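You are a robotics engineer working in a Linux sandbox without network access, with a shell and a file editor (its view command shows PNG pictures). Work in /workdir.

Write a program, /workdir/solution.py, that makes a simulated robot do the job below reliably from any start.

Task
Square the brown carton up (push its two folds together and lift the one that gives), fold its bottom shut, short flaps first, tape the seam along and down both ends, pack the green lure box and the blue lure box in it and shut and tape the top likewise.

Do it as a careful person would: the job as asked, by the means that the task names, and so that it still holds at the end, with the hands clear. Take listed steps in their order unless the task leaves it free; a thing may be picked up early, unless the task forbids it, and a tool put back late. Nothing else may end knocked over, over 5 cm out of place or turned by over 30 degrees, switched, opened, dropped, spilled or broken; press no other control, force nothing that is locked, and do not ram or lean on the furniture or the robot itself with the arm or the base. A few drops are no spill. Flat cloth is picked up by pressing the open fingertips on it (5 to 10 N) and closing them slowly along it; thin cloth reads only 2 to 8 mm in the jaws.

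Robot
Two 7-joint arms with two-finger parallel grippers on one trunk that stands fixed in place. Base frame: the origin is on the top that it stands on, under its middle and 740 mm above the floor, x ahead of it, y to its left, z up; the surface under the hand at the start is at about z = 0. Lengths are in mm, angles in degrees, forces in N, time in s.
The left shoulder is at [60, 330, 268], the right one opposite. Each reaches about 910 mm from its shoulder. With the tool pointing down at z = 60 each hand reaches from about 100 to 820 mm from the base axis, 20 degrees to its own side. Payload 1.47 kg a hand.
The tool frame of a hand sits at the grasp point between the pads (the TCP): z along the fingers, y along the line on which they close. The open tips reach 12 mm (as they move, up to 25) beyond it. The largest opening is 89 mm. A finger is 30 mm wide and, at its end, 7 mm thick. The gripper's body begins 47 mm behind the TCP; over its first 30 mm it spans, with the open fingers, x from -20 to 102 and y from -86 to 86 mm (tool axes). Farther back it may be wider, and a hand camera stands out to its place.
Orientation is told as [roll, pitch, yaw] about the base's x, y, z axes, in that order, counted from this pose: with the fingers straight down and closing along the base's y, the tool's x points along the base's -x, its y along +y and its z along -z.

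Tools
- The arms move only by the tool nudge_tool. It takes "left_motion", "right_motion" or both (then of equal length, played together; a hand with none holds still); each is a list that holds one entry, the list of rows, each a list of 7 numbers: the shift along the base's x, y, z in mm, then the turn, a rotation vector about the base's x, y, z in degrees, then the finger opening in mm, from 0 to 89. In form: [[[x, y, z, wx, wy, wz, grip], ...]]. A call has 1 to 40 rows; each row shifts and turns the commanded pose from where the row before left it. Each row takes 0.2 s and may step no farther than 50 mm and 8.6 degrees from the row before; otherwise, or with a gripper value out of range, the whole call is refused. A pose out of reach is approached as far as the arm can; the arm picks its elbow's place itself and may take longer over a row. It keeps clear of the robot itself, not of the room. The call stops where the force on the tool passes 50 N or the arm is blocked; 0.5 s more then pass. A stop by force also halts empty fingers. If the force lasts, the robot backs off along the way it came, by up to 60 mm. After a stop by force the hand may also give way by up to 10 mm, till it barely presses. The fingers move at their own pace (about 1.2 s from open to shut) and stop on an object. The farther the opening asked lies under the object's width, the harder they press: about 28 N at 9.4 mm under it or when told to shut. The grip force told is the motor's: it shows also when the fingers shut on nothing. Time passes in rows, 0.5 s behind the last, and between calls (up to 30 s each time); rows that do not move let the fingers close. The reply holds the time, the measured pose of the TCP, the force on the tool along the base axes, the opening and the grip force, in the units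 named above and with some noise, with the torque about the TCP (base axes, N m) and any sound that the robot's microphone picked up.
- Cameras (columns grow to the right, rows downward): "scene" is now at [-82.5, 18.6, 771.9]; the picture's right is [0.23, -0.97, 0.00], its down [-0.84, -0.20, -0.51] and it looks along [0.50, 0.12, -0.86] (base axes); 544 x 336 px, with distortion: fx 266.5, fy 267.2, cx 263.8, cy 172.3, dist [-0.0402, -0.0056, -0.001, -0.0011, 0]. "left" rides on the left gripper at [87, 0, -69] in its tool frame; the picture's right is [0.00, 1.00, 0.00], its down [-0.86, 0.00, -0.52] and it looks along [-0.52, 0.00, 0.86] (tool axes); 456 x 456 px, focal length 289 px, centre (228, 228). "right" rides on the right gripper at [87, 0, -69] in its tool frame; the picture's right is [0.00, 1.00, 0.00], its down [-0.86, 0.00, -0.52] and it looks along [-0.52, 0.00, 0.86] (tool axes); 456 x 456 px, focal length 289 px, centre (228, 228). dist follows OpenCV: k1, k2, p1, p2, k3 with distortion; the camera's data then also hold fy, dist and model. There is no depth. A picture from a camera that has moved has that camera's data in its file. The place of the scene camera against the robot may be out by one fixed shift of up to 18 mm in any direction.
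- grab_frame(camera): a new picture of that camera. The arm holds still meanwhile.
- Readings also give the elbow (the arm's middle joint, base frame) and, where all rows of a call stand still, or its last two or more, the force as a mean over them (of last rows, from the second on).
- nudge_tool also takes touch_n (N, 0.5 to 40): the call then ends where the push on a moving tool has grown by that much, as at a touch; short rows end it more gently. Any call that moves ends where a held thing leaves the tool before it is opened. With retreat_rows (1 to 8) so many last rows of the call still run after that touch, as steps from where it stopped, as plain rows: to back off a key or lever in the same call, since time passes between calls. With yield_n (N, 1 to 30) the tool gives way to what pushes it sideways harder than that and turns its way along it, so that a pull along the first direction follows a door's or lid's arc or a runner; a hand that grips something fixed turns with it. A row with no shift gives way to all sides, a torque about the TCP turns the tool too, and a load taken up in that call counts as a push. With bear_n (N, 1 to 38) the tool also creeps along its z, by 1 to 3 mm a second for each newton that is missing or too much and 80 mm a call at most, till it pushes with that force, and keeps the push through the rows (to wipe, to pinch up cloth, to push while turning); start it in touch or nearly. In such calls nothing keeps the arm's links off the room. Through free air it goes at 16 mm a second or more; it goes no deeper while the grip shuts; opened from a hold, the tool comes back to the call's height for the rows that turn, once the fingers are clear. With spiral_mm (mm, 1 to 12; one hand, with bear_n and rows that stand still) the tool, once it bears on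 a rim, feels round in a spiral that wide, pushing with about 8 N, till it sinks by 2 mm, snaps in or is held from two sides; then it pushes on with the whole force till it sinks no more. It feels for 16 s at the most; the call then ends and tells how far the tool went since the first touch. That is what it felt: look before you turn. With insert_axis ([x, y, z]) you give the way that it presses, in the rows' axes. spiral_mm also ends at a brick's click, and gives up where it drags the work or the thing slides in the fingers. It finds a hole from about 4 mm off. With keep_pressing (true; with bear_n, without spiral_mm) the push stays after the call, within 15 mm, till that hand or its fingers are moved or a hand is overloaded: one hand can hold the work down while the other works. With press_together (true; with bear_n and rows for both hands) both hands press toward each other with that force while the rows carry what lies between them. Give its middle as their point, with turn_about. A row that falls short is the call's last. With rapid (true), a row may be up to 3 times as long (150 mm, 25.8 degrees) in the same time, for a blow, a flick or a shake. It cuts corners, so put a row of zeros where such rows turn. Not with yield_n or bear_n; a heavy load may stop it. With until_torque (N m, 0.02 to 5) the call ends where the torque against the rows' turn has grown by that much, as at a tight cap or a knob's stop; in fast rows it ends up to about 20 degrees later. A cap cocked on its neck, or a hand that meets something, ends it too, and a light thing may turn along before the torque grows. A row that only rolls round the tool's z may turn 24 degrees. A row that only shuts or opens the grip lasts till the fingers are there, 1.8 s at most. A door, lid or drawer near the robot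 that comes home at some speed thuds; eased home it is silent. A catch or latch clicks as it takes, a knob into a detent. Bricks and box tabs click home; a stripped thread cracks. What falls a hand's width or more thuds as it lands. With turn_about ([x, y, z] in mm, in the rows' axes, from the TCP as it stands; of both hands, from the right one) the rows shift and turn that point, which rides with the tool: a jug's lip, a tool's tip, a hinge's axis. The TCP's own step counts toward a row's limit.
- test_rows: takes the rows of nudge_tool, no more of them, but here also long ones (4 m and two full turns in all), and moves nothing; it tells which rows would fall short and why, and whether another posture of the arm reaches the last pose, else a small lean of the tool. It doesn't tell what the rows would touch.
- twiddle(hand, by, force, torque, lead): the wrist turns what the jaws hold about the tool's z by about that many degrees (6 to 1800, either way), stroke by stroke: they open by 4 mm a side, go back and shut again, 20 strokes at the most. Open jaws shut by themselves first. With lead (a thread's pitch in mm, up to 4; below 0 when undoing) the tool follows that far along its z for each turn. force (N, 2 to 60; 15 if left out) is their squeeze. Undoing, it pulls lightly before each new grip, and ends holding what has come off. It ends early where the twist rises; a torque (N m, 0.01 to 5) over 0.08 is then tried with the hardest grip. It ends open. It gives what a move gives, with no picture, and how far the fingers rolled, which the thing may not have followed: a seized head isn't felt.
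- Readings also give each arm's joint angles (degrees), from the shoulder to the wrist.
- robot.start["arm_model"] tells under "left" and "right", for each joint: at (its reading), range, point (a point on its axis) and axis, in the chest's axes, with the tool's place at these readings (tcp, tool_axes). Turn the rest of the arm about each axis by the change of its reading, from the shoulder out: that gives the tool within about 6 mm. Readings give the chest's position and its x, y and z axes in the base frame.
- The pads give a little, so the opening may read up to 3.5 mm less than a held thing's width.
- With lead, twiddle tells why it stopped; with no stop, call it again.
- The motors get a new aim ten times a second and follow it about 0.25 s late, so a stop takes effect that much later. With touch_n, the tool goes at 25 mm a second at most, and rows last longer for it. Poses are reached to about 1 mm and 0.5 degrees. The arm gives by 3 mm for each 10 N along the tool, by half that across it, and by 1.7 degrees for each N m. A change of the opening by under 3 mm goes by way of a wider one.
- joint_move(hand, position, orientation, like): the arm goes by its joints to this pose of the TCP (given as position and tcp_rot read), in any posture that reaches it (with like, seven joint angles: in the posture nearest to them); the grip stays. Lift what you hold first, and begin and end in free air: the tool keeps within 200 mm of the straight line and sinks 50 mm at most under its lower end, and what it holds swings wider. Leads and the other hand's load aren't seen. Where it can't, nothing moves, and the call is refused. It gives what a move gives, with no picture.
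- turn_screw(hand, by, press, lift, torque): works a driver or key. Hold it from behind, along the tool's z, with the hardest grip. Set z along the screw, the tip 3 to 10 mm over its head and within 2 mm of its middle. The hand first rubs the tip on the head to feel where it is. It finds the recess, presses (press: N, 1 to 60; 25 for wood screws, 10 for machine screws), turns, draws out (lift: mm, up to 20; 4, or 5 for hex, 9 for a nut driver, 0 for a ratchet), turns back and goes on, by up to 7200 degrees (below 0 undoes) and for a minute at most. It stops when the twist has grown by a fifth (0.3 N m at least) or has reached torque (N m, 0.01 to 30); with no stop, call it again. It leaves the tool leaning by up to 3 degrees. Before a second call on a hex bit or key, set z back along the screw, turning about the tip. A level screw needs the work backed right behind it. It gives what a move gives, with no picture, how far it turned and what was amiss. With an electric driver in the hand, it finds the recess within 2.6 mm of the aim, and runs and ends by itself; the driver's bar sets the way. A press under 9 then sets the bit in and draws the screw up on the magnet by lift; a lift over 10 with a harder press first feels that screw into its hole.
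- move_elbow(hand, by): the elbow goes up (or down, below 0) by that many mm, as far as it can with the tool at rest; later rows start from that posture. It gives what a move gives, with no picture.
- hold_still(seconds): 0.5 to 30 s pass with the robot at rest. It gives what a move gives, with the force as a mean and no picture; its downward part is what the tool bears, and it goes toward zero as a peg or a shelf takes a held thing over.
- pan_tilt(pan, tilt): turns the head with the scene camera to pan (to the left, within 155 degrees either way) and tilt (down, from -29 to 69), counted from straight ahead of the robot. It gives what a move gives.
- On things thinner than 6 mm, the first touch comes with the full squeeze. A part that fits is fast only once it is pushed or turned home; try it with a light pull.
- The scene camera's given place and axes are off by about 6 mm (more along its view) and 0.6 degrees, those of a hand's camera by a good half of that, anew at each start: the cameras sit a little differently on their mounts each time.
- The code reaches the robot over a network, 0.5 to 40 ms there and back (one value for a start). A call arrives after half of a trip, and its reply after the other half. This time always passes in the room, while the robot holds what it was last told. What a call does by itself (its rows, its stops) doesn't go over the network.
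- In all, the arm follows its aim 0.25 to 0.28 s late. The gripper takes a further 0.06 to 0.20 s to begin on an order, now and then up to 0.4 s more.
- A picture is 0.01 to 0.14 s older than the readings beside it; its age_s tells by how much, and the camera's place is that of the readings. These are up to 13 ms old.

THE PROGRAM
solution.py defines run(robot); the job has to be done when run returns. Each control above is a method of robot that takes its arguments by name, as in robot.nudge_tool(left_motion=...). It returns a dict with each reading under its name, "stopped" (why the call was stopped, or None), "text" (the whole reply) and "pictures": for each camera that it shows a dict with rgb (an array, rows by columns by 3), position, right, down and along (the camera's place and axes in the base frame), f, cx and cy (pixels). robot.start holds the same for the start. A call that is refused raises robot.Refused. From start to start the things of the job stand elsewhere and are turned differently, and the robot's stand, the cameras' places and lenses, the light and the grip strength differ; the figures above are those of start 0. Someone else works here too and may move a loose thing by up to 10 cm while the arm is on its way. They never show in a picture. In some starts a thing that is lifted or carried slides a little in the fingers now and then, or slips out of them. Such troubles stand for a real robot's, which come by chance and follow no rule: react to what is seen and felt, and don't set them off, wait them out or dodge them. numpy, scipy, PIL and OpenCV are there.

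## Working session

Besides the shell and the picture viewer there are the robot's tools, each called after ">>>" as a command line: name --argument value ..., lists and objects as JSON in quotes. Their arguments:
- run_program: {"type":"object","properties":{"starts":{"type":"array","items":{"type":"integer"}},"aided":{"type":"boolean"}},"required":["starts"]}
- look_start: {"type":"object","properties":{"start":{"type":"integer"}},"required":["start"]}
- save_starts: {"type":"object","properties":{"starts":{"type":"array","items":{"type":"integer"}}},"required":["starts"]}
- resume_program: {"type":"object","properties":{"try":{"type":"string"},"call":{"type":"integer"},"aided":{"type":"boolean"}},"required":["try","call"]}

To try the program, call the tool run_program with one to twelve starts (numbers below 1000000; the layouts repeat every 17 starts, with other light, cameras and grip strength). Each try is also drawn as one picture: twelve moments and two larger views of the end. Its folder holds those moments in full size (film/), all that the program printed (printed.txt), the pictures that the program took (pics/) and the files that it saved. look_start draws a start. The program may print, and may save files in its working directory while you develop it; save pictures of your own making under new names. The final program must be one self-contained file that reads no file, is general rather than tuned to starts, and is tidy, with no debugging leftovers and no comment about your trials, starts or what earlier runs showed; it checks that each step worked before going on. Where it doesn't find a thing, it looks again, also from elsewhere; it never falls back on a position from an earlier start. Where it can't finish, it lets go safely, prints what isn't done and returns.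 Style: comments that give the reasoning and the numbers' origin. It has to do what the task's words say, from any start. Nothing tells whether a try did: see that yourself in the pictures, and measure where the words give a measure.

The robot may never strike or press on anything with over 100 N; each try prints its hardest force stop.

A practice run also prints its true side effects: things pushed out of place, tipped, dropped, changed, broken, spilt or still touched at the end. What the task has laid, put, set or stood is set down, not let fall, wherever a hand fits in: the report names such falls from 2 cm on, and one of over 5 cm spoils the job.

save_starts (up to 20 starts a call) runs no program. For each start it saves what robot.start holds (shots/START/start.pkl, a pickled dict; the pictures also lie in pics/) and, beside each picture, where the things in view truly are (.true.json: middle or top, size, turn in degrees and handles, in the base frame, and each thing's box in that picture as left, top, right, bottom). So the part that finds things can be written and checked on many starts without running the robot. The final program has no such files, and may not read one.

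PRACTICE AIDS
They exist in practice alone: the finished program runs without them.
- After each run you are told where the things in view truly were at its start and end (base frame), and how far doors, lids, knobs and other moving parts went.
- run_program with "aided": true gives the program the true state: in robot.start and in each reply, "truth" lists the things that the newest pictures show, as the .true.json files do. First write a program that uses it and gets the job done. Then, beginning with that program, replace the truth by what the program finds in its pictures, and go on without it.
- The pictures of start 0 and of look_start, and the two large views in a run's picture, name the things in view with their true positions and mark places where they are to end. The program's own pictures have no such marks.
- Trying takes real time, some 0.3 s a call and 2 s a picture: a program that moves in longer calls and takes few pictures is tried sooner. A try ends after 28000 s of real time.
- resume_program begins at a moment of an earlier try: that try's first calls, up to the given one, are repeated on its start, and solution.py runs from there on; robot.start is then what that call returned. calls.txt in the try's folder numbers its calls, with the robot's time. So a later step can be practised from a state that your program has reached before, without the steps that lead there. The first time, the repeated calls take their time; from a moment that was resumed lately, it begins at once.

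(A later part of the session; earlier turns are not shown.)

```bash
cd /workdir; cat src/b_arm.py
```

```text
# ---------------------------------------------------------------------------------------------
# Arms and room
# ---------------------------------------------------------------------------------------------

# What the arms keep out of, measured with the head camera and widened to hold wherever it stands.
ROOM = [block_between(*corners) for corners in (
    ((-900, -900, -200), (900, 900, 0)),        # the bench
    ((-900, -900, 0), (900, -685, 1200)),       # the wall on the right
    ((485, -900, 630), (900, 900, 665)),        # the shelf
    ((500, 30, 0), (900, 480, 70)),             # the baskets
    ((500, -900, 0), (900, -400, 125)),
    ((380, 250, 0), (500, 440, 60)),            # the socks
    ((365, -900, 0), (500, -615, 62)),
    ((-100, -45, 0), (20, 45, 130)))]           # the foot of the head's mast
ROOM.append((vec(620, -170, 75), rot(Y, 36), vec(100, 270, 165)))     # the leaning leaflet
ROOM.append((vec(-58, 0, 400), rot(Y, -4), vec(36, 32, 420)))         # the head's mast

# Balls (link, share of its length, sideways offset, radius) that cover the upper arm and the forearm's two parts.
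# The robot's own guard keeps 20 mm farther off the shoulder than its housing reaches.
ARM_BALLS = np.array([[0, 0, -20, 70], [0, 0, 62, 74], [0, .4, 55, 62], [0, .5, 0, 52], [0, .75, 0, 52], [0, 1, 0, 52],
                      [1, 0, -76, 52], [1, .7, -58, 50], [1, 0, 0, 52], [1, 1, 0, 50],
                      [2, .3, 0, 45], [2, .5, -45, 32], [2, .75, -60, 30], [2, 1, -45, 42], [2, 1, 25, 45]])
# Balls (x, y, z in the tool's axes, radius) that cover the wrist, the gripper and its camera.
HAND_BALLS = np.array([[0, 0, -260, 48], [0, 0, -215, 48], [0, 0, -170, 48], [0, 0, -130, 48],
                       [0, 0, -90, 42], [0, 45, -75, 35], [0, -45, -75, 35], [85, 0, -80, 27],
                       [-40, 0, -105, 25]], float)
FINGER_BALLS = np.array([[0, 30, -5, 27], [0, -30, -5, 27]], float)
NO_LOAD = np.empty((0, 4))
LEAST_MARGIN = -3.     # the balls and blocks are all a little too large


class Arm:
    """One arm's kinematics, for many postures (rows of seven angles) at once."""

    def __init__(self, model, chest, side):
        self.zero = np.radians(model['at'])
        self.low, self.high = np.array(model['range'], float).T
        self.axes = np.array([unit(axis) for axis in model['axis']])
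        self.cross = np.array([np.cross(np.eye(3), axis) for axis in self.axes])
        points = np.vstack([model['point'], model['tcp']]) + chest
        self.base, self.links = points[0], np.diff(points, axis=0)
        u, _, v = np.linalg.svd(np.array(model['tool_axes'], float).T)
        self.tool = u @ v
        self.to_bend = -230 * np.sign(self.links[3] @ self.axes[4])     # the forearm is cranked
        straight = self.forward(np.zeros((1, 7)))[3][0]
        self.sideways = -side * np.sign(straight[1::2] @ straight[1])   # the left arm's angles are mirrored
        # Postures to search from: elbow up and forearm ahead.
        self.seeds = np.random.RandomState(0).uniform([-70, -50, -80, 70, -70, 30, -170],
                                                      [90, 40, 80, 160, 70, 110, 170], (48, 7))

    def forward(self, postures):
        """TCP, tool axes, and a point on each joint with its axis."""
        angles = (np.radians(postures) - self.zero)[..., None, None]
        turns = np.eye(3) + np.sin(angles) * self.cross + (1 - np.cos(angles)) * (self.cross @ self.cross)
        for joint in range(1, 7):
            turns[:, joint] = turns[:, joint - 1] @ turns[:, joint]
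        points = self.base + np.cumsum(np.einsum('nkij,kj->nki', turns, self.links), axis=1)
        joints = np.concatenate([np.broadcast_to(self.base, (len(points), 1, 3)), points[:, :6]], axis=1)
        return points[:, 6], turns[:, 6] @ self.tool, joints, np.einsum('nkij,kj->nki', turns, self.axes)

    def solve(self, pose, postures, rounds):
        """Least change of the postures that reaches a pose, as the arm's own control moves it."""
        for _ in range(rounds):
            tcp, tool, joints, axes = self.forward(postures)
            turn = Rotation.from_matrix(pose[1] @ tool.transpose(0, 2, 1)).as_rotvec()
            miss = np.hstack([pose[0] - tcp, 200 * turn])       # a radian counts as 200 mm
            error = np.linalg.norm(miss, axis=1)
            miss *= (80 / np.maximum(error, 80))[:, None]
            jacobian = np.concatenate([np.cross(axes, tcp[:, None] - joints), 200 * axes], axis=2)
            damped = np.linalg.solve(jacobian.transpose(0, 2, 1) @ jacobian + 60 * np.eye(6), miss[..., None])
            postures = np.clip(postures + np.degrees(jacobian @ damped)[..., 0], self.low, self.high)
        return postures, error

    def balls(self, postures, extra=None):
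        """Middles and radii of balls that cover the arm from the shoulder to the hand."""
        tcp, tool, joints, axes = self.forward(postures)
        bend = joints[:, 4] + axes[:, 4] * self.to_bend
        starts = np.stack([joints[:, 1], joints[:, 3], bend], axis=1)
        ends = np.stack([joints[:, 2], bend, joints[:, 4]], axis=1)
        link = ARM_BALLS[:, 0].astype(int)
        middles = (starts[:, link] + (ends - starts)[:, link] * ARM_BALLS[:, 1:2]
                   + (axes[:, 1::2] * self.sideways[:, None])[:, link] * ARM_BALLS[:, 2:3])
        hand = HAND_BALLS if extra is None else np.vstack([HAND_BALLS, extra])
        middles = np.concatenate([middles, tcp[:, None] + hand[:, :3] @ tool.transpose(0, 2, 1)], axis=1)
        return middles, np.r_[ARM_BALLS[:, 3], hand[:, 3]]

    def clearance(self, postures, blocks, balls=None, extra=None):
        """The least gap to some blocks and balls, to the robot's two pedestals and to its own shoulder."""
        middles, radii = self.balls(postures, extra)
        gap = np.min([block_distance(middles, block) for block in blocks], axis=0)
        fore = np.count_nonzero(ARM_BALLS[:, 0] < 2) + 2        # only what lies beyond can meet its own arm
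        for side, first in ((1, fore), (-1, 0)):
            nearest = np.clip(middles * Z, 0, 270) + level(self.base * vec(1, side, 1))
            gap[:, first:] = np.minimum(gap, np.linalg.norm(middles - nearest, axis=2) - 62)[:, first:]
        own = np.linalg.norm(middles[:, fore:, None] - middles[:, None, :3], axis=3) - 58
        gap[:, fore:] = np.minimum(gap[:, fore:], own.min(axis=2))
        gap[:, :2] = 999        # the shoulder only turns on the spot
        if balls is not None:
            away = np.linalg.norm(middles[:, :, None] - balls[0], axis=3) - balls[1]
            gap = np.minimum(gap, away.min(axis=2))
        return (gap - radii).min(axis=1)

    def postures_for(self, poses, present, balls=None, blocks=()):
        """Postures at the first pose from which the arm can run through the rest, and their margins."""
        starts, error = self.solve(poses[0], np.vstack([present, self.seeds]), 45)
        starts = starts[(error < .5) & (starts[:, 5] > -10) & (np.abs(starts[:, [2, 4]]) < 125).all(axis=1)]
        postures, margin = starts, np.full(len(starts), 999.)
        path = [poses[0]] + [pose for a, b in zip(poses, poses[1:])
                             for pose in blend(a, b, steps_between(a, b, 35, 10))]
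        for pose in path if len(starts) else ():
            before = postures
            postures, error = self.solve(pose, postures, 4)
            to_limit = np.minimum(postures - self.low, self.high - postures).min(axis=1)
            jump = np.abs(postures - before).max(axis=1)        # large near a singular posture
            # A degree to a joint's end counts as 3 mm of room.
            margin = np.min([margin, 3 * to_limit, 110 - 2.5 * jump, np.where(error < 2, 999, -999),
                             self.clearance(postures, ROOM + list(blocks), balls)], axis=0)
        return starts, margin

    def route_margin(self, start, ends, blocks, balls, extra):
        """Room along the joints' straight way to each end posture; its very ends count for less."""
        t = np.linspace(0, 1, 15)[1:]
        way = (start + (ends - start)[:, None] * t[:, None]).reshape(-1, 7)
        gap = self.clearance(way, blocks, balls, extra).reshape(len(ends), -1)
        here = self.clearance(start[None], blocks, balls, extra)
        grace = np.maximum(20 - here, 0) * (1 - t) ** 2 + np.maximum(20 - gap[:, -1:], 0) * t ** 2
        # joint_move refuses ways that stray 200 mm from the straight line or sink by 50 mm.
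        tcp = self.forward(way)[0].reshape(len(ends), -1, 3)
        first, last = self.forward(start[None])[0][0], tcp[:, -1:]
        line = last - first
        along = np.clip(((tcp - first) * line).sum(axis=2) / ((line ** 2).sum(axis=2) + 1e-6), 0, 1)
        stray = np.linalg.norm(tcp - first - along[..., None] * line, axis=2)
        sink = np.minimum(first[2], last[..., 2]) - tcp[..., 2]
        return np.min([gap + grace, 195 - stray, 3 * (48 - sink)], axis=0).min(axis=1)


def rows_through(poses, opening):
    return [[*map(float, b[0] - a[0]), *map(float, turn_between(a[1], b[1])), float(opening)]
            for a, b in zip(poses, poses[1:])]


class Rig:
    """The robot's controls, with the commanded poses kept and the replies checked."""

    def __init__(self, robot):
        self.robot, self.last = robot, dict(robot.start)
        chest = vec(*self.last['chest position'])
        self.arm = {hand: Arm(self.last['arm_model'][hand], chest, SIDE[hand]) for hand in HANDS}
        self.pose = {hand: self.measured(hand) for hand in HANDS}
        self.opening = {hand: min(self.width(hand), 89.) for hand in HANDS}
        self.load = {hand: NO_LOAD for hand in HANDS}               # balls round what a hand holds
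        self.things = {}                                            # blocks round what lies about
        self.sounds = []

    def measured(self, hand):
        turn = Rotation.from_euler('xyz', self.last[hand + '_tcp_rot'], degrees=True)
        return vec(*self.last[hand + '_position']), turn.as_matrix() @ TOOL_DOWN

    def force(self, hand):
        return vec(*self.last[hand + '_wrist_force'])

    def width(self, hand):
        return self.last[hand + '_width']

    def holds(self, hand):
        return self.opening[hand] == 0 and self.width(hand) > 1.5

    def posture(self, hand):
        return vec(*self.last[hand + '_joint angles'])

    def balls(self, hand):
        middles, radii = self.arm[hand].balls(self.posture(hand)[None], np.vstack([FINGER_BALLS, self.load[hand]]))
        return middles[0], radii

    def call(self, control, **arguments):
        reply = getattr(self.robot, control)(**arguments)
        self.last.update(reply)
        for heard in re.findall(r'^heard: (.*)$', reply['text'], re.M):
            self.sounds += heard.split(', ')
        return reply

    def wait(self, seconds):
        self.call('hold_still', seconds=seconds)

    def move(self, paths, step=40., grip=None, settle=0, **options):
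        """Run hands through equally long lists of poses. Tells whether a touch ended the move.

        grip gives new openings; settle adds rows at rest, over which the force is averaged."""
        self.opening.update(grip or {})
        ways = {hand: [self.pose[hand]] for hand in paths}
        for ends in zip(*paths.values()):
            count = max(steps_between(way[-1], end, step, 8.) for way, end in zip(ways.values(), ends))
            for way, end in zip(ways.values(), ends):
                way += blend(way[-1], end, count)
        ways = {hand: way[1:] + way[-1:] * settle for hand, way in ways.items()}
        while any(ways.values()):
            motions = {hand + '_motion': [rows_through([self.pose[hand]] + way[:40], self.opening[hand])]
                       for hand, way in ways.items()}
            reply = self.call('nudge_tool', **motions, **options)
            stop, short = reply['stopped'], 'out of reach' in reply['text']
            if not stop and not short:
                self.pose.update({hand: way[:40][-1] for hand, way in ways.items()})
                ways = {hand: way[40:] for hand, way in ways.items()}
                continue
            self.pose.update({hand: self.measured(hand) for hand in (HANDS if stop else paths)})
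            if stop and 'as was asked' in stop:
                return True
            slipped = re.search(r'row (\d+) \((left|right) hand\): the held thing left', stop or '')
            if slipped and not len(self.load[slipped[2]]):
                # A flap that slid out from between empty fingers is no loss: go on from that row.
                rest = {hand: way[min(int(slipped[1]), len(way) - 1):] for hand, way in ways.items()}
                return self.move(rest, step, **options)
            raise Trouble(stop or 'a pose is out of reach')
        self.check_loads()
        return False

    def check_loads(self):
        for hand in HANDS:
            if len(self.load[hand]) and not self.holds(hand):
                raise Trouble(f'what the {hand} hand held has slipped out')

    def go(self, hand, *poses, grip=None, **options):
        return self.move({hand: list(poses)}, grip=None if grip is None else {hand: grip}, **options)

    def shift(self, hand, by, **options):
        return self.go(hand, shifted(self.pose[hand], by), **options)

    def set_grip(self, **openings):
        self.move({hand: [self.pose[hand]] for hand in openings}, grip=openings)

    def press(self, hand, direction, force, stiffness, most, free=np.zeros(3)):
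        """Advance by small steps till the hand pushes with a force; free is what it reads in the air.

        Unlike a stop by touch, this leaves the other hand's push as it is. Tells the way gone."""
        gone = 0.
        for _ in range(20):
            missing = force + (self.force(hand) - free) @ direction
            if abs(missing) < 1 + .1 * force:
                return gone
            step = float(np.clip(missing / stiffness, -6, 6))
            gone += step
            if abs(gone) > most:
                break
            self.shift(hand, direction * step, step=3, settle=2)
        raise Trouble(f'the {hand} hand finds nothing firm to press on')

    def margin(self, hand, poses, blocks=()):
        """The best margin with which a hand could run through these poses."""
        return self.arm[hand].postures_for(poses, self.posture(hand), self.balls(OTHER[hand]), blocks)[1].max(initial=-999)

    def reaches(self, hand, poses):
        """The robot's own word on whether a hand can run through these poses from where it is."""
        rows = rows_through([self.pose[hand], *poses], self.opening[hand])
        return 'every row is in reach' in self.robot.test_rows(**{hand + '_motion': [rows]})['text']

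    def travel(self, hand, poses, mind_other=True):
        """Go through free air to the first pose, in a posture that suits the others as well."""
        other = self.balls(OTHER[hand]) if mind_other else None
        ends, margins = self.arm[hand].postures_for(poses, self.posture(hand), other)
        if margins.max(initial=-999) < LEAST_MARGIN:
            raise Trouble(f'the {hand} hand cannot reach {np.round(poses[0][0])}')
        good = margins >= min(margins.max() - 8, 30)
        self.assume(hand, ends[good], margins[good])

    def assume(self, hand, ends, margins=0):
        """Move by the joints, clear of everything, into the best of some postures."""
        arm, other = self.arm[hand], self.balls(OTHER[hand])
        blocks, extra = ROOM + list(self.things.values()), np.vstack([FINGER_BALLS, self.load[hand]])

        def best_from(start):
            room = arm.route_margin(start, ends, blocks, other, extra)
            merit = 3 * np.minimum(room, 25) + .5 * np.minimum(margins, 50) - .06 * np.abs(ends - start).sum(axis=1)
            return room[merit.argmax()], merit.max(), ends[merit.argmax()]

        start = self.posture(hand)
        room, _, end = best_from(start)
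        route = [end]
        if room < 12:
            # Go round by way of a posture between the two with the hand raised or drawn in.
            vias = (start + end) / 2 + np.random.RandomState(1).uniform(-1, 1, (150, 7)) * vec(35, 30, 30, 30, 30, 30, 40)
            vias = np.clip(vias, arm.low + 10, arm.high - 10)
            rooms = np.minimum(arm.clearance(vias, blocks, other, extra), np.minimum(
                arm.route_margin(start, vias, blocks, other, extra), arm.route_margin(end, vias, blocks, other, extra)))
            pick = (np.minimum(rooms, 30) - .02 * np.abs(vias - (start + end) / 2).sum(axis=1)).argmax()
            if rooms[pick] > room:
                room, route = rooms[pick], [vias[pick], end]
        if room < LEAST_MARGIN:
            raise Trouble(f'the {hand} hand has no free way')
        for posture in route:
            tcp, tool = [part[0] for part in arm.forward(posture[None])[:2]]
            angles = Rotation.from_matrix(tool @ TOOL_DOWN.T).as_euler('xyz', degrees=True)
            try:
                reply = self.call('joint_move', hand=hand, position=tcp.tolist(), orientation=angles.tolist(),
                                  like=posture.tolist())
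            except self.robot.Refused as refusal:
                raise Trouble(str(refusal)) from None
            self.pose[hand] = self.measured(hand)
            if reply['stopped']:
                self.pose[OTHER[hand]] = self.measured(OTHER[hand])
                raise Trouble(reply['stopped'])
            self.check_loads()
```

```bash
cd /workdir; cat src/c_eyes.py
```

```text
# ---------------------------------------------------------------------------------------------
# Seeing: each thing is found by fitting its outline to the pixels of its colour
# ---------------------------------------------------------------------------------------------

FREE_BENCH = (-45, -680), (495, 395)      # within these corners only the job's things and two socks lie
BALL = np.array([unit(v) for v in itertools.product((-1, 0, 1), repeat=3) if any(v)]) * 1.05


def ramp(values, low, high):
    return np.clip((values - low) / (high - low), 0, 1).astype(np.float32)


def ring(middle, radius):
    return middle + radius * np.array([heading(angle) for angle in range(0, 360, 15)])


def sleeve(skew=0., short=0., far=0., near=0., lower=0.):
    """The corners of the carton's walls and flaps about its middle, with the walls upright.

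    The upper flaps are folded in by the angles short, far and near, and the lower ones by lower."""
    across = rot(Z, -skew) @ X
    panels = []
    for side in (1, -1):
        for middle, run, crease, angle in ((across * side * SHORT / 2, Y * LONG / 2, LONG_CREASE, far if side > 0 else near),
                                           (Y * side * LONG / 2, across * SHORT / 2, SHORT_CREASE, short)):
            out = unit(np.cross(run, Z))
            out *= np.sign(out @ middle)
            bend = [middle + out * CARD / 2 + Z * crease * up for up in (-1, 1)]
            edge = [at + FLAP * (Z * up * cos(fold) - out * sin(fold)) for at, up, fold in zip(bend, (-1, 1), (lower, angle))]
            for one, other in ((edge[0], bend[0]), bend, (bend[1], edge[1])):
                thick = unit(np.cross(run, other - one)) * CARD / 2
                panels.append([end + a * run + b * thick for end in (one, other) for a in (-1, 1) for b in (-1, 1)])
    return np.array(panels)


def standing_shape(x, y, yaw, skew, short, far, near, waist):
    return sleeve(skew, short, far, near, 90 * (waist < HALF_OPEN)) @ rot(Z, yaw - 90).T + vec(x, y, waist)


def lying_shape(x, y, yaw, opened):
    """On a long wall, with the left fold at x, y."""
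    fold = rot(Z, opened - 90) @ X * -SHORT / 2 + Y * LONG / 2
    across = heading(yaw)
    return (sleeve(90 - opened) - fold) @ np.array([Z, across, np.cross(Z, across)]) + vec(x, y, CARD)


def lure_shape(x, y, yaw, height=LURE_BOX[2] / 2, size=LURE_BOX):
    return block_corners((vec(x, y, height), gun_axes(heading(yaw)), size / 2))[None]


def red_parts(origin, axes):
    """The gun's hub and handle."""
    parts = ring(ROLL_AT + Z * ROLL_TOP, HUB_RADIUS), block_corners((HANDLE_AT, np.eye(3), HANDLE_SIZE / 2))
    return [origin + part @ axes.T for part in parts]


class View:
    """One picture without lens distortion. Its colours are log ratios to green, counted from the bench's."""

    def __init__(self, picture):
        rgb = picture['rgb'].astype(np.float32)
        self.position = vec(*picture['position'])
        self.axes = np.array([picture[axis] for axis in ('right', 'down', 'along')], float)
        self.focal = vec(picture['f'], picture.get('fy', picture['f']))
        self.centre = vec(picture['cx'], picture['cy'])
        if 'dist' in picture:
            lens = np.vstack([np.column_stack([np.diag(self.focal), self.centre - .5]), Z])
            rgb = cv2.undistort(rgb, lens, vec(*picture['dist']))
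        if rgb.shape[0] > 400:      # a hand's camera is close enough to spare half its pixels
            rgb = cv2.resize(rgb, None, fx=.5, fy=.5, interpolation=cv2.INTER_AREA)
            self.focal, self.centre = self.focal / 2, self.centre / 2
        logs = np.log(rgb + 4)      # the 4 keeps the grain of dark pixels from looking coloured
        self.light, self.tint = logs.mean(axis=2), logs[..., [0, 2]] - logs[..., [1]]
        self.size = np.array(rgb.shape[1::-1])
        self.seen = np.ones_like(self.light)

    def project(self, points):
        local = (points - self.position) @ self.axes.T
        return np.clip(local[..., :2] / np.maximum(local[..., 2:], 10) * self.focal + self.centre, -2000, 2000)

    def on_plane(self, height):
        """Where each pixel's ray meets a level plane."""
        pixels = np.stack(np.meshgrid(*map(np.arange, self.size)), axis=-1) + .5
        rays = (pixels - self.centre) / self.focal @ self.axes[:2] + self.axes[2]
        return self.position + rays * (height - self.position[2]) / np.minimum(rays[..., 2:], -1e-3)

    def over_bench(self, height=0.):
        places = self.on_plane(height)[..., :2]
        return ((places > FREE_BENCH[0]) & (places < FREE_BENCH[1])).all(axis=-1)

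    def sample(self, layer, points):
        pixels = (self.project(points) - .5).astype(np.float32).reshape(-1, 1, 2)
        return cv2.remap(layer, pixels, None, cv2.INTER_LINEAR).reshape(points.shape[:-1])

    def paint(self, solids, low=(0, 0), high=None, fine=4):
        """How much of each pixel some convex solids cover."""
        size = (self.size if high is None else high) - np.array(low)
        canvas = np.zeros(size[::-1] * fine, np.uint8)
        for solid in solids:
            corners = np.round(((self.project(solid) - low) * fine - .5) * 16).astype(np.int32)
            cv2.fillConvexPoly(canvas, cv2.convexHull(corners), 255, cv2.LINE_8, 4)
        return cv2.resize(canvas, size.tolist(), interpolation=cv2.INTER_AREA).astype(np.float32) / 255

    def hide(self, solids):
        self.seen *= 1 - self.paint([s for s in solids if ((s - self.position) @ self.axes[2]).max() > 30], fine=1)

    def bench_colour(self):
        """The bench's tint and brightness: the commonest of the paler colours that lie on it."""
        samples = np.dstack([self.tint, self.light])[self.over_bench() & (self.seen > 0)]
        samples = samples[(np.abs(samples[:, :2] - (.1, -.15)) < .25).all(axis=1) & (samples[:, 2] > 3.7)]
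        if len(samples) < 500:
            return None
        middle = np.median(samples, axis=0)
        return np.median(samples[np.abs(samples[:, :2] - middle[:2]).sum(axis=1) < .15], axis=0)

    def sort_colours(self, bench):
        """Against the bench, card reads (0.3, -0.4), the gun (1.1, -0.2), tape (0.5, -1.1), green
        (-0.4, -0.45) and blue (-0.4, 0.45). Each ramp is centred half way there."""
        red, blue = np.moveaxis(self.tint - bench[:2], 2, 0)
        self.light = self.light - bench[2]
        self.colour = {'card': ramp(np.minimum(2.6 * red, -2 * blue), .2, .6), 'red': ramp(red + blue, .15, .55),
                       'orange': ramp(np.minimum(-blue - red, 1.5 * red), .25, .55),
                       'green': ramp(np.minimum(-red, .1 - blue), .04, .24), 'blue': ramp(np.minimum(blue, .05 - red), .08, .28),
                       'grey': ramp(np.maximum(np.abs(red), np.abs(blue)), .26, .16) * ramp(self.light, .45, .25)}

    def agreement(self, solids, marked, known):
        """Overlap over union of some solids and the marked pixels near them, as far as these are known."""
        painted = self.paint(solids, fine=2)
        near = cv2.dilate(painted, np.ones((15, 15))) * known
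        return (np.minimum(painted, marked) * near).sum() / ((np.maximum(painted, marked) * near).sum() + 20)

    def fit(self, shape, start, spread, marked, known, blurs=(6, 3, 1.2)):
        """The values for which shape(*values) covers the marked pixels best, by Gauss-Newton from coarse
        to fine. spread tells how far each value may be expected to lie from its start."""
        start, spread = vec(*start), vec(*spread)
        values = start.copy()
        for blur in blurs:
            outline = self.project(np.vstack(shape(*values)))
            low = np.clip(outline.min(axis=0) - 4 * blur - 4, 0, self.size - 2).astype(int)
            high = np.clip(outline.max(axis=0) + 4 * blur + 4, low + 2, self.size).astype(int)
            window = np.s_[low[1]:high[1], low[0]:high[0]]

            def miss(values):
                painted = self.paint(shape(*values), low, high, 4 if blur < 2 else 2)
                return cv2.GaussianBlur((painted - marked[window]) * known[window], (0, 0), blur).ravel().astype(float)

            # Each value is tried by as much as shifts the outline by half the blur.
            moved = [np.abs(self.project(np.vstack(shape(*(values + .1 * d)))) - outline).max() for d in np.eye(len(values))]
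            steps = np.minimum(.05 * blur / (vec(*moved) + 1e-9), spread)
            trust = .5 / blur / spread ** 2        # an edge's place is good to about 0.15 pixels
            for turn in range(8):
                if turn % 4 == 0:
                    slopes = np.column_stack([miss(values + d) - miss(values - d) for d in np.diag(steps)]) / (2 * steps)
                change = np.linalg.solve(slopes.T @ slopes + np.diag(trust), slopes.T @ miss(values) + trust * (values - start))
                change /= max(np.abs(change / steps).max() / 4, 1)
                values -= change
                if np.abs(change / steps).max() < .1:
                    break
        return values

    def search(self, shape, guesses, spread, marked, known, blob, tries=2):
        """Shift each guess (x, y, ...) onto a blob, and fit the likeliest. Tells the agreement and the values."""
        places = self.on_plane(np.vstack(shape(*guesses[0]))[:, 2].mean())[..., :2].reshape(-1, 2)

        def centred(guess):
            guess = vec(*guess)
            guess[:2] += np.average(places, 0, blob.ravel()) - np.vstack(shape(*guess)).mean(axis=0)[:2]
            painted = self.paint(shape(*guess), fine=1) * self.seen + 1e-9
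            guess[:2] += np.clip(np.average(places, 0, blob.ravel()) - np.average(places, 0, painted.ravel()), -60, 60)
            return guess

        guesses = sorted(map(centred, guesses), key=lambda guess: -self.agreement(shape(*guess), marked, known))
        fits = [self.fit(shape, guess, spread, marked, known) for guess in guesses[:tries]]
        return max(((self.agreement(shape(*values), marked, known), values) for values in fits), key=lambda pair: pair[0])

    def largest(self, marked, height, joined=1):
        """The largest patch of marked pixels over the free bench, and its area in square mm at that height."""
        patches = (marked * self.seen > .5) & self.over_bench(height)
        count, labels = cv2.connectedComponents(cv2.dilate(patches.astype(np.uint8), np.ones((joined, joined))))
        depth = (self.on_plane(height) - self.position) @ self.axes[2]
        areas = np.bincount(labels[patches], depth[patches] ** 3, count) / self.focal.prod() / (self.position[2] - height)
        return (patches & (labels == areas.argmax())).astype(np.float32), areas.max()

    # ----- the things -----

    def card(self):
        """Beyond the free bench, the floor and the leaflet's drawings look like card and tell nothing."""
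        marked = self.colour['card']
        return marked, self.seen * np.where(self.over_bench(), 1, 1 - marked).astype(np.float32)

    def find_lying(self, openings):
        marked, known = self.card()
        blob, area = self.largest(marked * known, 10)
        if area < 20000:
            return 0, None
        flat = max(openings) < 10
        guesses = [(0, 0, yaw, opened) for yaw in range(0, 180, 15) for opened in openings]
        score, (x, y, yaw, opened) = self.search(lying_shape, guesses, (200, 200, 50, .1 if flat else 30), marked, known, blob, 3)
        fold, across = vec(x, y, 0), heading(yaw)
        if flat and self.slit(fold, across) < self.slit(fold - across * FLAT, -across):
            fold, across = fold - across * FLAT, -across
        return score, (fold, across, opened)

    def slit(self, fold, across):
        """How dark a line shows between the flaps, a short wall's length from a fold."""
        lengthwise = np.outer(np.r_[-110:-49:5, 50:111:5], np.cross(across, Z))
        points = fold + Z * 13 - np.outer(SHORT + np.arange(-21, 22, 1.5), across)[:, None] + lengthwise
        weights = self.sample(self.seen, points).min(axis=0)
        profile = self.sample(self.light, points) @ weights / (weights.sum() + 3)
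        return ((profile[:-8] + profile[8:]) / 2 - profile[4:-4]).max()

    def find_standing(self, waist, flaps, skews):
        def shape(*values):
            return standing_shape(*values, waist)

        marked, known = self.card()
        blob, area = self.largest(marked * known, 0)
        if area < 15000:
            return 0, None
        guesses = [(0, 0, yaw, skew, *flaps) for yaw in range(15, 181, 15) for skew in skews]
        return self.search(shape, guesses, (200, 200, 50, 20 if len(skews) > 1 else 1.5, 10, 10, 10), marked, known, blob)

    def find_lure(self, name, height=LURE_BOX[2] / 2, size=LURE_BOX):
        """The label and any glare lie within the coloured border, or else count as unknown."""
        blob, area = self.largest(self.colour[name], height, 7)
        if area < 900:
            return 0, None
        hull = cv2.fillConvexPoly(np.zeros_like(blob), cv2.convexHull(cv2.findNonZero(blob)), 1)
        marked = np.maximum(cv2.erode(hull, np.ones((3, 3))), self.colour[name] * cv2.dilate(hull, np.ones((5, 5))))
        known = self.seen * np.minimum(marked + self.colour['grey'] + .15, 1)
        return self.search(lambda *values: lure_shape(*values, height, size), [(0, 0, yaw) for yaw in range(0, 180, 15)],
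                           (200, 200, 50), marked, known, hull, 1)

    def find_gun(self):
        """The hub is the red patch inside the orange roll; the handle may point any way from there."""
        def shape(x, y, yaw):
            axes = gun_axes(heading(yaw))
            return red_parts(vec(x, y, 0) - axes @ ROLL_AT, axes)

        roll, area = self.largest(self.colour['orange'] * (self.on_plane(ROLL_TOP)[..., 1] < -200), ROLL_TOP, 3)
        if area < 2000:
            return 0, None
        marked = self.colour['red']
        hub = cv2.fillConvexPoly(np.zeros_like(roll), cv2.convexHull(cv2.findNonZero(roll)), 1) * marked
        if hub.sum() < 20:
            return 0, None
        x, y, _ = np.average(self.on_plane(ROLL_TOP).reshape(-1, 3), 0, hub.ravel())
        yaw = max(range(0, 360, 6), key=lambda yaw: (self.paint(shape(x, y, yaw)[1:], fine=1) * marked).sum())
        x, y, yaw = self.fit(shape, (x, y, yaw), (50, 50, 30), marked, self.seen, (3, 1.2))
        return self.agreement(shape(x, y, yaw), marked, self.seen), (vec(x, y, 0) - gun_axes(heading(yaw)) @ ROLL_AT, heading(yaw))


def finger_solids(opening):
    """The fingers and their links in the tool's axes, a little too large."""
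    return [block_corners(block_between((-x, opening / 2 + inner, low), (x, opening / 2 + outer, tip_length(opening) + high))) * vec(1, side, 1)
            for side in (1, -1) for x, inner, outer, low, high in ((17, -1, 12, -40, 2), (20, 0, 24, -70, -18), (21, 0, 42, -70, -45))]


class Eyes:
    """Takes pictures, finds the things in them, and keeps the rig's map of the things up to date."""

    def __init__(self, rig):
        self.rig = rig
        self.bench = {}                                   # its colour in each camera
        self.correction = np.zeros(3), np.eye(3)          # of the head camera's place and axes

    def picture(self, camera='scene'):
        rig = self.rig
        view = View(rig.call('grab_frame', camera=camera)['pictures'][camera])
        if camera == 'scene':
            view.position, view.axes = view.position + self.correction[0], view.axes @ self.correction[1].T
        for hand in HANDS:
            tcp, axes = rig.measured(hand)
            middles, radii = rig.arm[hand].balls(rig.posture(hand)[None])
            count = len(ARM_BALLS) if hand == camera else len(radii)
            view.hide([middle + BALL * radius for middle, radius in zip(middles[0, :count], radii)])
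            view.hide([tcp + solid @ axes.T for solid in finger_solids(rig.width(hand))])
            view.hide([np.vstack([ring(level(rig.arm[hand].base, z), radius) for z, radius in ((0, 66), (250, 52))])])
        view.hide([block_corners(block_between((-100, -40, 0), (x, 40, z))) for x, z in ((15, 130), (-30, 500))])     # the mast
        if camera not in self.bench:
            self.bench[camera] = view.bench_colour()
        view.sort_colours(self.bench[camera])
        return view
```

```bash
cd /workdir; sed -n 1,340p src/d_job.py
```

```text
# ---------------------------------------------------------------------------------------------
# The job
# ---------------------------------------------------------------------------------------------

# Joint angles that keep each arm out of the other's way and of the head camera's view of the work.
REST = {LEFT: vec(36, -58, -35, 133, -29, 98, 10), RIGHT: vec(15, -38, -30, 126, -17, 87, -8)}
GUN_STATION = vec(275, -505, 0), heading(8)      # where the gun is easy to pick up

# The bench that the carton and the hands round it need; the second block is under the left camera
# while that hand leans back from the rising wall.
WORK_AREA = [block_between((70, -330, 0), (470, 20, 60)), block_between((190, 20, 0), (470, 135, 60)),
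             block_between((285, 135, 0), (355, 270, 60))]

HOLD_FORCE = 25.       # holds the carton against the roller's push on an end wall
ROLLER_FORCE = 7.5     # tape takes from 4 N on
GUN_LIFT = vec(20, 10, 170)      # steeply, for the roller points at a basket
TAIL = 41.             # how far the roller runs down each end


class Job:
    def __init__(self, robot):
        self.rig = Rig(robot)
        self.eyes = Eyes(self.rig)
        self.gun_home = None        # where the gun was found
        self.gun_in_hand = None     # its origin and axes in the right tool's frame
        self.put_back = None        # how to be rid of what a hand is carrying

    def rest(self, *hands):
        for hand in hands:
            if np.abs(self.rig.posture(hand) - REST[hand]).max() > 6:
                self.rig.assume(hand, REST[hand][None])

    def let_go(self):
        """Put down what is being carried, and bring the hands up and away from whatever they touch."""
        rig = self.rig
        put_back, self.put_back = self.put_back, None
        if put_back:
            try:
                put_back()
            except Trouble:
                self.put_back = put_back if any(map(rig.holds, HANDS)) else None
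                if self.put_back:
                    raise
        for hand in HANDS:
            rig.load[hand] = NO_LOAD
            if rig.holds(hand):
                rig.set_grip(**{hand: min(rig.width(hand) + 7, 89)})
        for hand in sorted(HANDS, key=lambda hand: -rig.pose[hand][0][2]):
            rise = 280 - rig.pose[hand][0][2]
            if rise > 0:
                with contextlib.suppress(Trouble):      # as high as it goes will do
                    rig.go(hand, backed_off(rig.pose[hand], 15), shifted(backed_off(rig.pose[hand], 15), Z * rise), step=25)
        self.rest(*sorted(HANDS, key=lambda hand: SIDE[hand] * rig.pose[hand][0][1], reverse=True))

    def tare(self, hand):
        """What a hand reads in free air, with whatever it holds."""
        self.rig.go(hand, self.rig.pose[hand], settle=3)
        return self.rig.force(hand)

    def survey(self):
        rig = self.rig
        rig.call('pan_tilt', pan=0, tilt=62)
        self.rest(*HANDS)
        self.eyes.survey()

    # ----- the lure boxes -----

    @staticmethod
    def on_lure(middle, camera, lean):
        """The pose that holds a lure box across its width, with the pads 18 mm down its sides.

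        A hand that must lean away from something also holds the box farther toward that end."""
        return middle - camera * 2.2 * lean + Z * (20 + .1 * lean), upright(camera, -lean)

    def lure_way(self, place, camera, end, lean, height):
        grasp = self.on_lure(place, camera, lean)
        away = level(grasp[0] - self.rig.arm[LEFT].base)        # it rises slantwise, off the left shoulder
        away *= max(215 / np.linalg.norm(away) - 1, 0) / 190
        return [shifted(grasp, (Z + away) * 120), grasp, shifted(grasp, (Z + away) * height), shifted(end, Z * height), end]

    def plan_lure(self, name, goals, height, leans):
        """How best to take a lure box to one of some goals (middle, camera direction).

        Tells the merit, the hand, the camera's direction on taking it, the lean and the last pose."""
        rig = self.rig
        middle, along = self.eyes.lure(name)
        best = None
        for lean, hand, camera in itertools.product(leans, HANDS, (along, -along)):
            for goal in goals:
                way = self.lure_way(middle, camera, self.on_lure(*goal, lean), lean, height)
                margin = min(rig.margin(hand, way[:2], [rig.things['carton']]), 30)
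                if best is not None and margin - .3 * lean < best[0]:
                    break
                merit = min(rig.margin(hand, way), margin) - .3 * lean - .03 * np.linalg.norm(turn_between(way[0][1], way[-1][1]))
                if best is None or merit > best[0]:
                    best = merit, hand, camera, lean, way[-1]
            if best[0] > 22:
                break
        return best

    def carry_lure(self, name, plan, height, opening):
        rig = self.rig
        _, hand, camera, lean, end = plan
        planned = rig.things[name][0]
        rig.set_grip(**{hand: 80})
        rig.travel(hand, self.lure_way(planned, camera, end, lean, height))
        middle, along = self.eyes.lure(name, hand)
        way = self.lure_way(middle, along * np.sign(along @ camera), end, lean, height)
        if np.linalg.norm(middle - planned) > 40 or abs(along @ camera) < cos(20) or not rig.reaches(hand, way):
            raise Trouble(f'the {name} lure box is not where it was')
        rig.go(hand, shifted(way[1], Z * 40))
        if rig.go(hand, way[1], step=5, touch_n=6):
            raise Trouble(f'the fingers landed on something beside the {name} lure box')
        rig.set_grip(**{hand: 0})
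        if abs(rig.width(hand) - LURE_BOX[1]) > 5:
            raise Trouble(f'the {name} lure box is not in the fingers')

        def put(above, pose, opening):
            rig.go(hand, above, step=30)
            rig.go(hand, shifted(pose, Z * 12), step=20)
            if not rig.go(hand, shifted(pose, -Z * 8), step=2.5, touch_n=3):
                raise Trouble('the lure box found no ground')
            self.put_back, rig.load[hand] = None, NO_LOAD
            rig.set_grip(**{hand: opening})
            rig.shift(hand, Z * max(height, 110), step=25)

        def put_back():
            if rig.holds(hand):
                rig.go(hand, (level(rig.pose[hand][0], way[2][0][2]), rig.pose[hand][1]), step=30)
                put(way[2], way[1], 75)

        del rig.things[name]
        rig.load[hand] = np.array([[x, 0, 20, 30] for x in (-60, 0, 60)])
        self.put_back = put_back
        rig.go(hand, way[2], step=30)
        put(way[3], end, opening)
        self.rest(hand)

    def parking_place(self, name, sweep):
        """The nearest place on the left where a lure box is in nobody's way."""
        here = self.rig.things[name]
        others = [block for other, block in self.rig.things.items() if other != name]
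        others.append(block_between((-100, 270, 0), (120, 395, 200)))      # the left arm's foot
        places = [lure_block(vec(x, y, 0), heading(yaw))
                  for x in range(70, 311, 15) for y in range(60, 361, 15) for yaw in (0, 30, 60, 90, 120, 150)]
        # Within 215 of the left arm's foot a box is hard to take up again.
        places.sort(key=lambda place: np.linalg.norm(place[0] - here[0]) + 60 * (1 - abs(place[1][:, 0] @ here[1][:, 0]))
                    + 6 * max(215 - np.linalg.norm(level(place[0] - self.rig.arm[LEFT].base)), 0))
        for place in places:
            if (rim(place)[:, 1].max() < 385 and all(gap_between(place, block) > 6 for block in WORK_AREA + sweep)
                    and all(gap_between(place, block) > 22 for block in others + ROOM[5:])):
                return place[0], place[1][:, 0]
        raise Trouble(f'there is no room to set the {name} lure box aside')

    def set_aside(self, name, sweep):
        goal, along = self.parking_place(name, sweep)
        goals = [(level(goal, LURE_BOX[2] / 2), along * sign) for sign in (1, -1)]
        self.carry_lure(name, self.plan_lure(name, goals, 42, (0, 14, 26)), 42, 75)

    def make_room(self):
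        """Set aside the lure boxes that lie where the carton will be dragged and worked on."""
        rig = self.rig
        for _ in range(4):
            sweep = [flat_block(*place) for place in self.drag_way(*self.eyes.lying()[:2], 10)]
            for name in LURES:
                self.eyes.lure(name)
            in_the_way = [name for name in LURES if min(gap_between(rig.things[name], block) for block in WORK_AREA + sweep) < 0]
            if not in_the_way:
                return
            name = max(in_the_way, key=lambda name: rig.things[name][0][1])
            self.set_aside(name, sweep)
        raise Trouble('the lure boxes stay in the way')

    # ----- squaring the carton up -----

    def drag_way(self, fold, across, count):
        """Places (left fold, direction) that the flat carton passes on its way to be squared.

        It turns about the fingers, and keeps back where a corner would swing into the leaflet."""
        turn = wrap(90 - yaw_of(across))
        start, end = fold - across * DRAG_AT, SQUARING_FOLD - Y * DRAG_AT
        way = []
        for t in np.linspace(0, 1, count + 1):
            direction = rot(Z, turn * t) @ across
            fold_now = start + (end - start) * t + direction * DRAG_AT
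            beyond = rim(flat_block(fold_now, direction))[:, 0].max() - SQUARING_FOLD[0] - HALF_OPEN
            way.append((fold_now - X * max(beyond, 0) * (t > 0), direction))
        return way

    def place_flat(self):
        """Slide the flat carton under two fingertips to where both hands can work on its folds."""
        rig = self.rig
        for attempt in range(5):
            fold, across, _ = self.eyes.lying()
            if np.linalg.norm(fold - SQUARING_FOLD) < 15 and abs(wrap(90 - yaw_of(across))) < 4:
                return
            way = self.drag_way(fold, across, 10)
            options = [[on_tips(place - direction * DRAG_AT + Z * 13, upright(direction * sign), 89) for place, direction in way]
                       for sign in (-1, 1)]
            poses = max(options, key=lambda poses: rig.margin(LEFT, [shifted(poses[0], Z * 110)] + poses))
            rig.travel(LEFT, [shifted(poses[0], Z * 110)] + poses)
            rig.go(LEFT, shifted(poses[0], Z * 8), grip=89)
            if not rig.go(LEFT, shifted(poses[0], -Z * 14), step=3, touch_n=3):
                raise Trouble('the fingers did not meet the carton')
            rig.go(LEFT, *[(level(tcp, rig.pose[LEFT][0][2]), axes) for tcp, axes in poses[1:]], step=15, bear_n=8)
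            rig.pose[LEFT] = rig.measured(LEFT)
            rig.shift(LEFT, Z * 120)
            self.rest(LEFT)
        raise Trouble('the flat carton does not slide into place')

    def aim_camera(self):
        """The head camera's place is only known to 20 mm. The left hand's camera looks at the flat carton
        from two opposite sides, so that its own small error cancels, and the head's is set by that."""
        fold, across, _ = self.eyes.lying()
        views = []
        for side in (X, -X):
            self.rig.travel(LEFT, [looking_down(level(fold - across * FLAT / 2, 380), side)])
            views.append(self.eyes.picture(LEFT))
        self.rest(LEFT)
        self.eyes.calibrate(views)

    def square_up(self):
        """The left fingers stop the left fold; the right ones push the other, which gives, and lift it."""
        rig = self.rig
        fold, across, _ = self.eyes.lying()

        def edge_at(point, axes):
            return point - axes @ vec(-15, 0, tip_length(0)), axes

        def lifted(angle):
            """The right fold swings about the crease 150 away; the fingers stay pressed into it by the bite."""
            bite = np.interp(angle, (2, 6, 14, 30, 80, 110), (19, 19, 9, 5, 5, 0))
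            radius = np.interp(angle, (80, 120), (SHORT, SHORT - 15))
            return across * (bite - radius * cos(angle) - CARD * sin(angle)) + Z * radius * sin(angle)

        def swing(*angles):
            rig.go(RIGHT, *[shifted(touch, across * 19 + lifted(angle) - lifted(2)) for angle in np.hstack(angles)])

        stop = edge_at(fold + Z * 2, upright(across, 2))
        leant = [edge_at(fold + Z * (1 + 30 * sin(lean)), upright(across, lean)) for lean in range(6, 27, 4)]
        pusher = edge_at(fold - across * FLAT + Z, upright(-across, -3))
        rig.set_grip(left=0, right=0)
        before = {LEFT: shifted(stop, across * 12), RIGHT: shifted(pusher, -across * 12)}
        rig.travel(LEFT, [shifted(before[LEFT], Z * 130), stop] + leant)
        rig.travel(RIGHT, [shifted(before[RIGHT], Z * 130), pusher] + [
            shifted(pusher, lifted(angle) - lifted(0)) for angle in (30, 60, 98)], mind_other=False)
        rig.move({hand: [shifted(before[hand], Z * 8), before[hand]] for hand in HANDS}, step=25)
        rig.go(LEFT, stop, step=5)
        if not rig.shift(RIGHT, across * 30, step=3, touch_n=8):
            raise Trouble('the fingers did not meet the folds')
        touch = rig.pose[RIGHT]
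        rig.shift(RIGHT, across * 19, step=3)
        swing(np.linspace(3, 8, 7), np.linspace(10.5, 55, 17))
        rig.go(LEFT, *leant)       # the left wall is coming up where the hand was
        swing(np.linspace(58, 98, 15))
        rig.wait(30)               # creases that are held past square spring back less
        swing(np.linspace(95, 30, 23))
        rig.move({RIGHT: [shifted(rig.pose[RIGHT], (Z - across) * 30), shifted(rig.pose[RIGHT], Z * 170 - across * 50)],
                  LEFT: [shifted(rig.pose[LEFT], (Z + across) * 30), (fold + across * 60 + Z * 200, upright(across))]})
        self.rest(RIGHT, LEFT)

    def stand_up(self):
        """Take the opened carton by a bottom flap and stand it bottom up."""
        rig = self.rig
        fold, across, opened = self.eyes.lying()
        if opened < 30:
            raise Trouble('the carton did not open')
        ahead = np.cross(across, Z)
        crease = fold + (Z - across) * CARD / 2
        # The hand comes down at 59 degrees onto the flap's end, so that it is still above the carton
        # after a quarter turn. Its body cannot lean with the wall by more than 32 degrees.
        square = attitude(ahead * cos(59) - Z * sin(59), Z)
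        square_at = crease - ahead * (HALF_OPEN - 2) + Z * 100
        pinch = swung((square_at, square), crease, rot(ahead, 90 - opened))[0], rot(ahead, min(90 - opened, 32)) @ square
        righted = [swung((square_at, square), crease, rot(ahead, lean)) for lean in np.linspace(min(90 - opened, 32), 0, 6)]
        middle, aim = crease - across * (LONG - CARD) / 2 + Z * (SHORT - CARD) / 2, vec(250, WORK_PLACE[1], 0)
        turned = []
        for t in np.linspace(0, 1, 13):
            place = level(middle + (aim - middle) * t, np.interp(t, (0, .5, 1), (115, 200, 200)))
            turn = rot(Z, wrap(90 - yaw_of(across)) * t) @ rot(across, 90 * t)
            turned.append((place + turn @ (square_at - middle), turn @ square))
        # Hanging from one flap, the carton droops by 6 degrees.
        hanging = swung(turned[-1], turned[-1][0] - Z * 80, rot(X, -5.8))
        hanging = level(hanging[0], 2 * HALF_OPEN + 22), hanging[1]
        above = shifted(backed_off(pinch, 55), vec(5, 10, 40))
        rig.set_grip(left=65)
        rig.travel(LEFT, [above, pinch] + righted + turned + [hanging])
        rig.go(LEFT, backed_off(pinch, 40))
        rig.go(LEFT, pinch, step=15)
        rig.set_grip(left=0)
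        if not 2 < rig.width(LEFT) < 7:
            raise Trouble('the flap is not in the fingers')

        def set_down():
            if rig.holds(LEFT) and not rig.shift(LEFT, -Z * 220, step=4, touch_n=2):
                raise Trouble('the carton found no ground')

        rig.load[LEFT], self.put_back = np.array([[0, 0, 0, 20]]), set_down
        rig.go(LEFT, *righted, *turned, hanging)
        set_down()
        rig.load[LEFT], self.put_back = NO_LOAD, None
        rig.set_grip(left=50)
        rig.shift(LEFT, vec(20, 0, 100))
        rig.things['carton'] = Carton(aim, Y, HALF_OPEN).block(2 * HALF_OPEN)
        self.rest(LEFT)

    def set_square(self):
        """The carton still stands as a rhomboid: shear it past square by its end flaps till it stays."""
        beyond = 40.        # creases that are held for 20 s spring back by about so much
        for _ in range(4):
            carton = self.eyes.standing(HALF_OPEN, skewed=True)
            if abs(carton.skew) < 3 and carton.in_place():
                return
            self.shear(carton, 0 if abs(carton.skew) < 3 else -np.sign(carton.skew) * beyond)
            beyond += 2
        raise Trouble('the carton does not stay square')

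    def shear(self, carton, skew):
        """Pinch both end flaps, shear the carton so far, and leave it square at the work place."""
        rig = self.rig

        def pinch(hand, middle, across, skew):
            along = rot(Z, 90 + skew) @ across
            return level(middle + along * SIDE[hand] * (LONG + CARD) / 2, 2 * HALF_OPEN - 13), upright(across)

        def way(hand, one, other):
            (a, b), (c, d), (e, f) = zip(one, other)
            return [pinch(hand, a + (b - a) * t, unit(c + (d - c) * t), e + (f - e) * t) for t in np.linspace(0, 1, 19)]

        found, beyond, square = (carton.middle, carton.across, carton.skew), (vec(230, WORK_PLACE[1], 0), X, skew), (WORK_PLACE, X, 0)
        rig.set_grip(left=70, right=70)
        for hand in HANDS:
            rig.travel(hand, [shifted(pinch(hand, *found), Z * 80)] + [pinch(hand, *state) for state in (found, beyond, square)], mind_other=False)
        rig.move({hand: [shifted(pinch(hand, *found), Z * 35)] for hand in HANDS})
        if rig.move({hand: [pinch(hand, *found)] for hand in HANDS}, step=5, touch_n=5):
            raise Trouble('the fingers landed on a flap')
        rig.set_grip(left=0, right=0)
        if not all(2 < rig.width(hand) < 7 for hand in HANDS):
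            raise Trouble('the flaps are not in the fingers')
```

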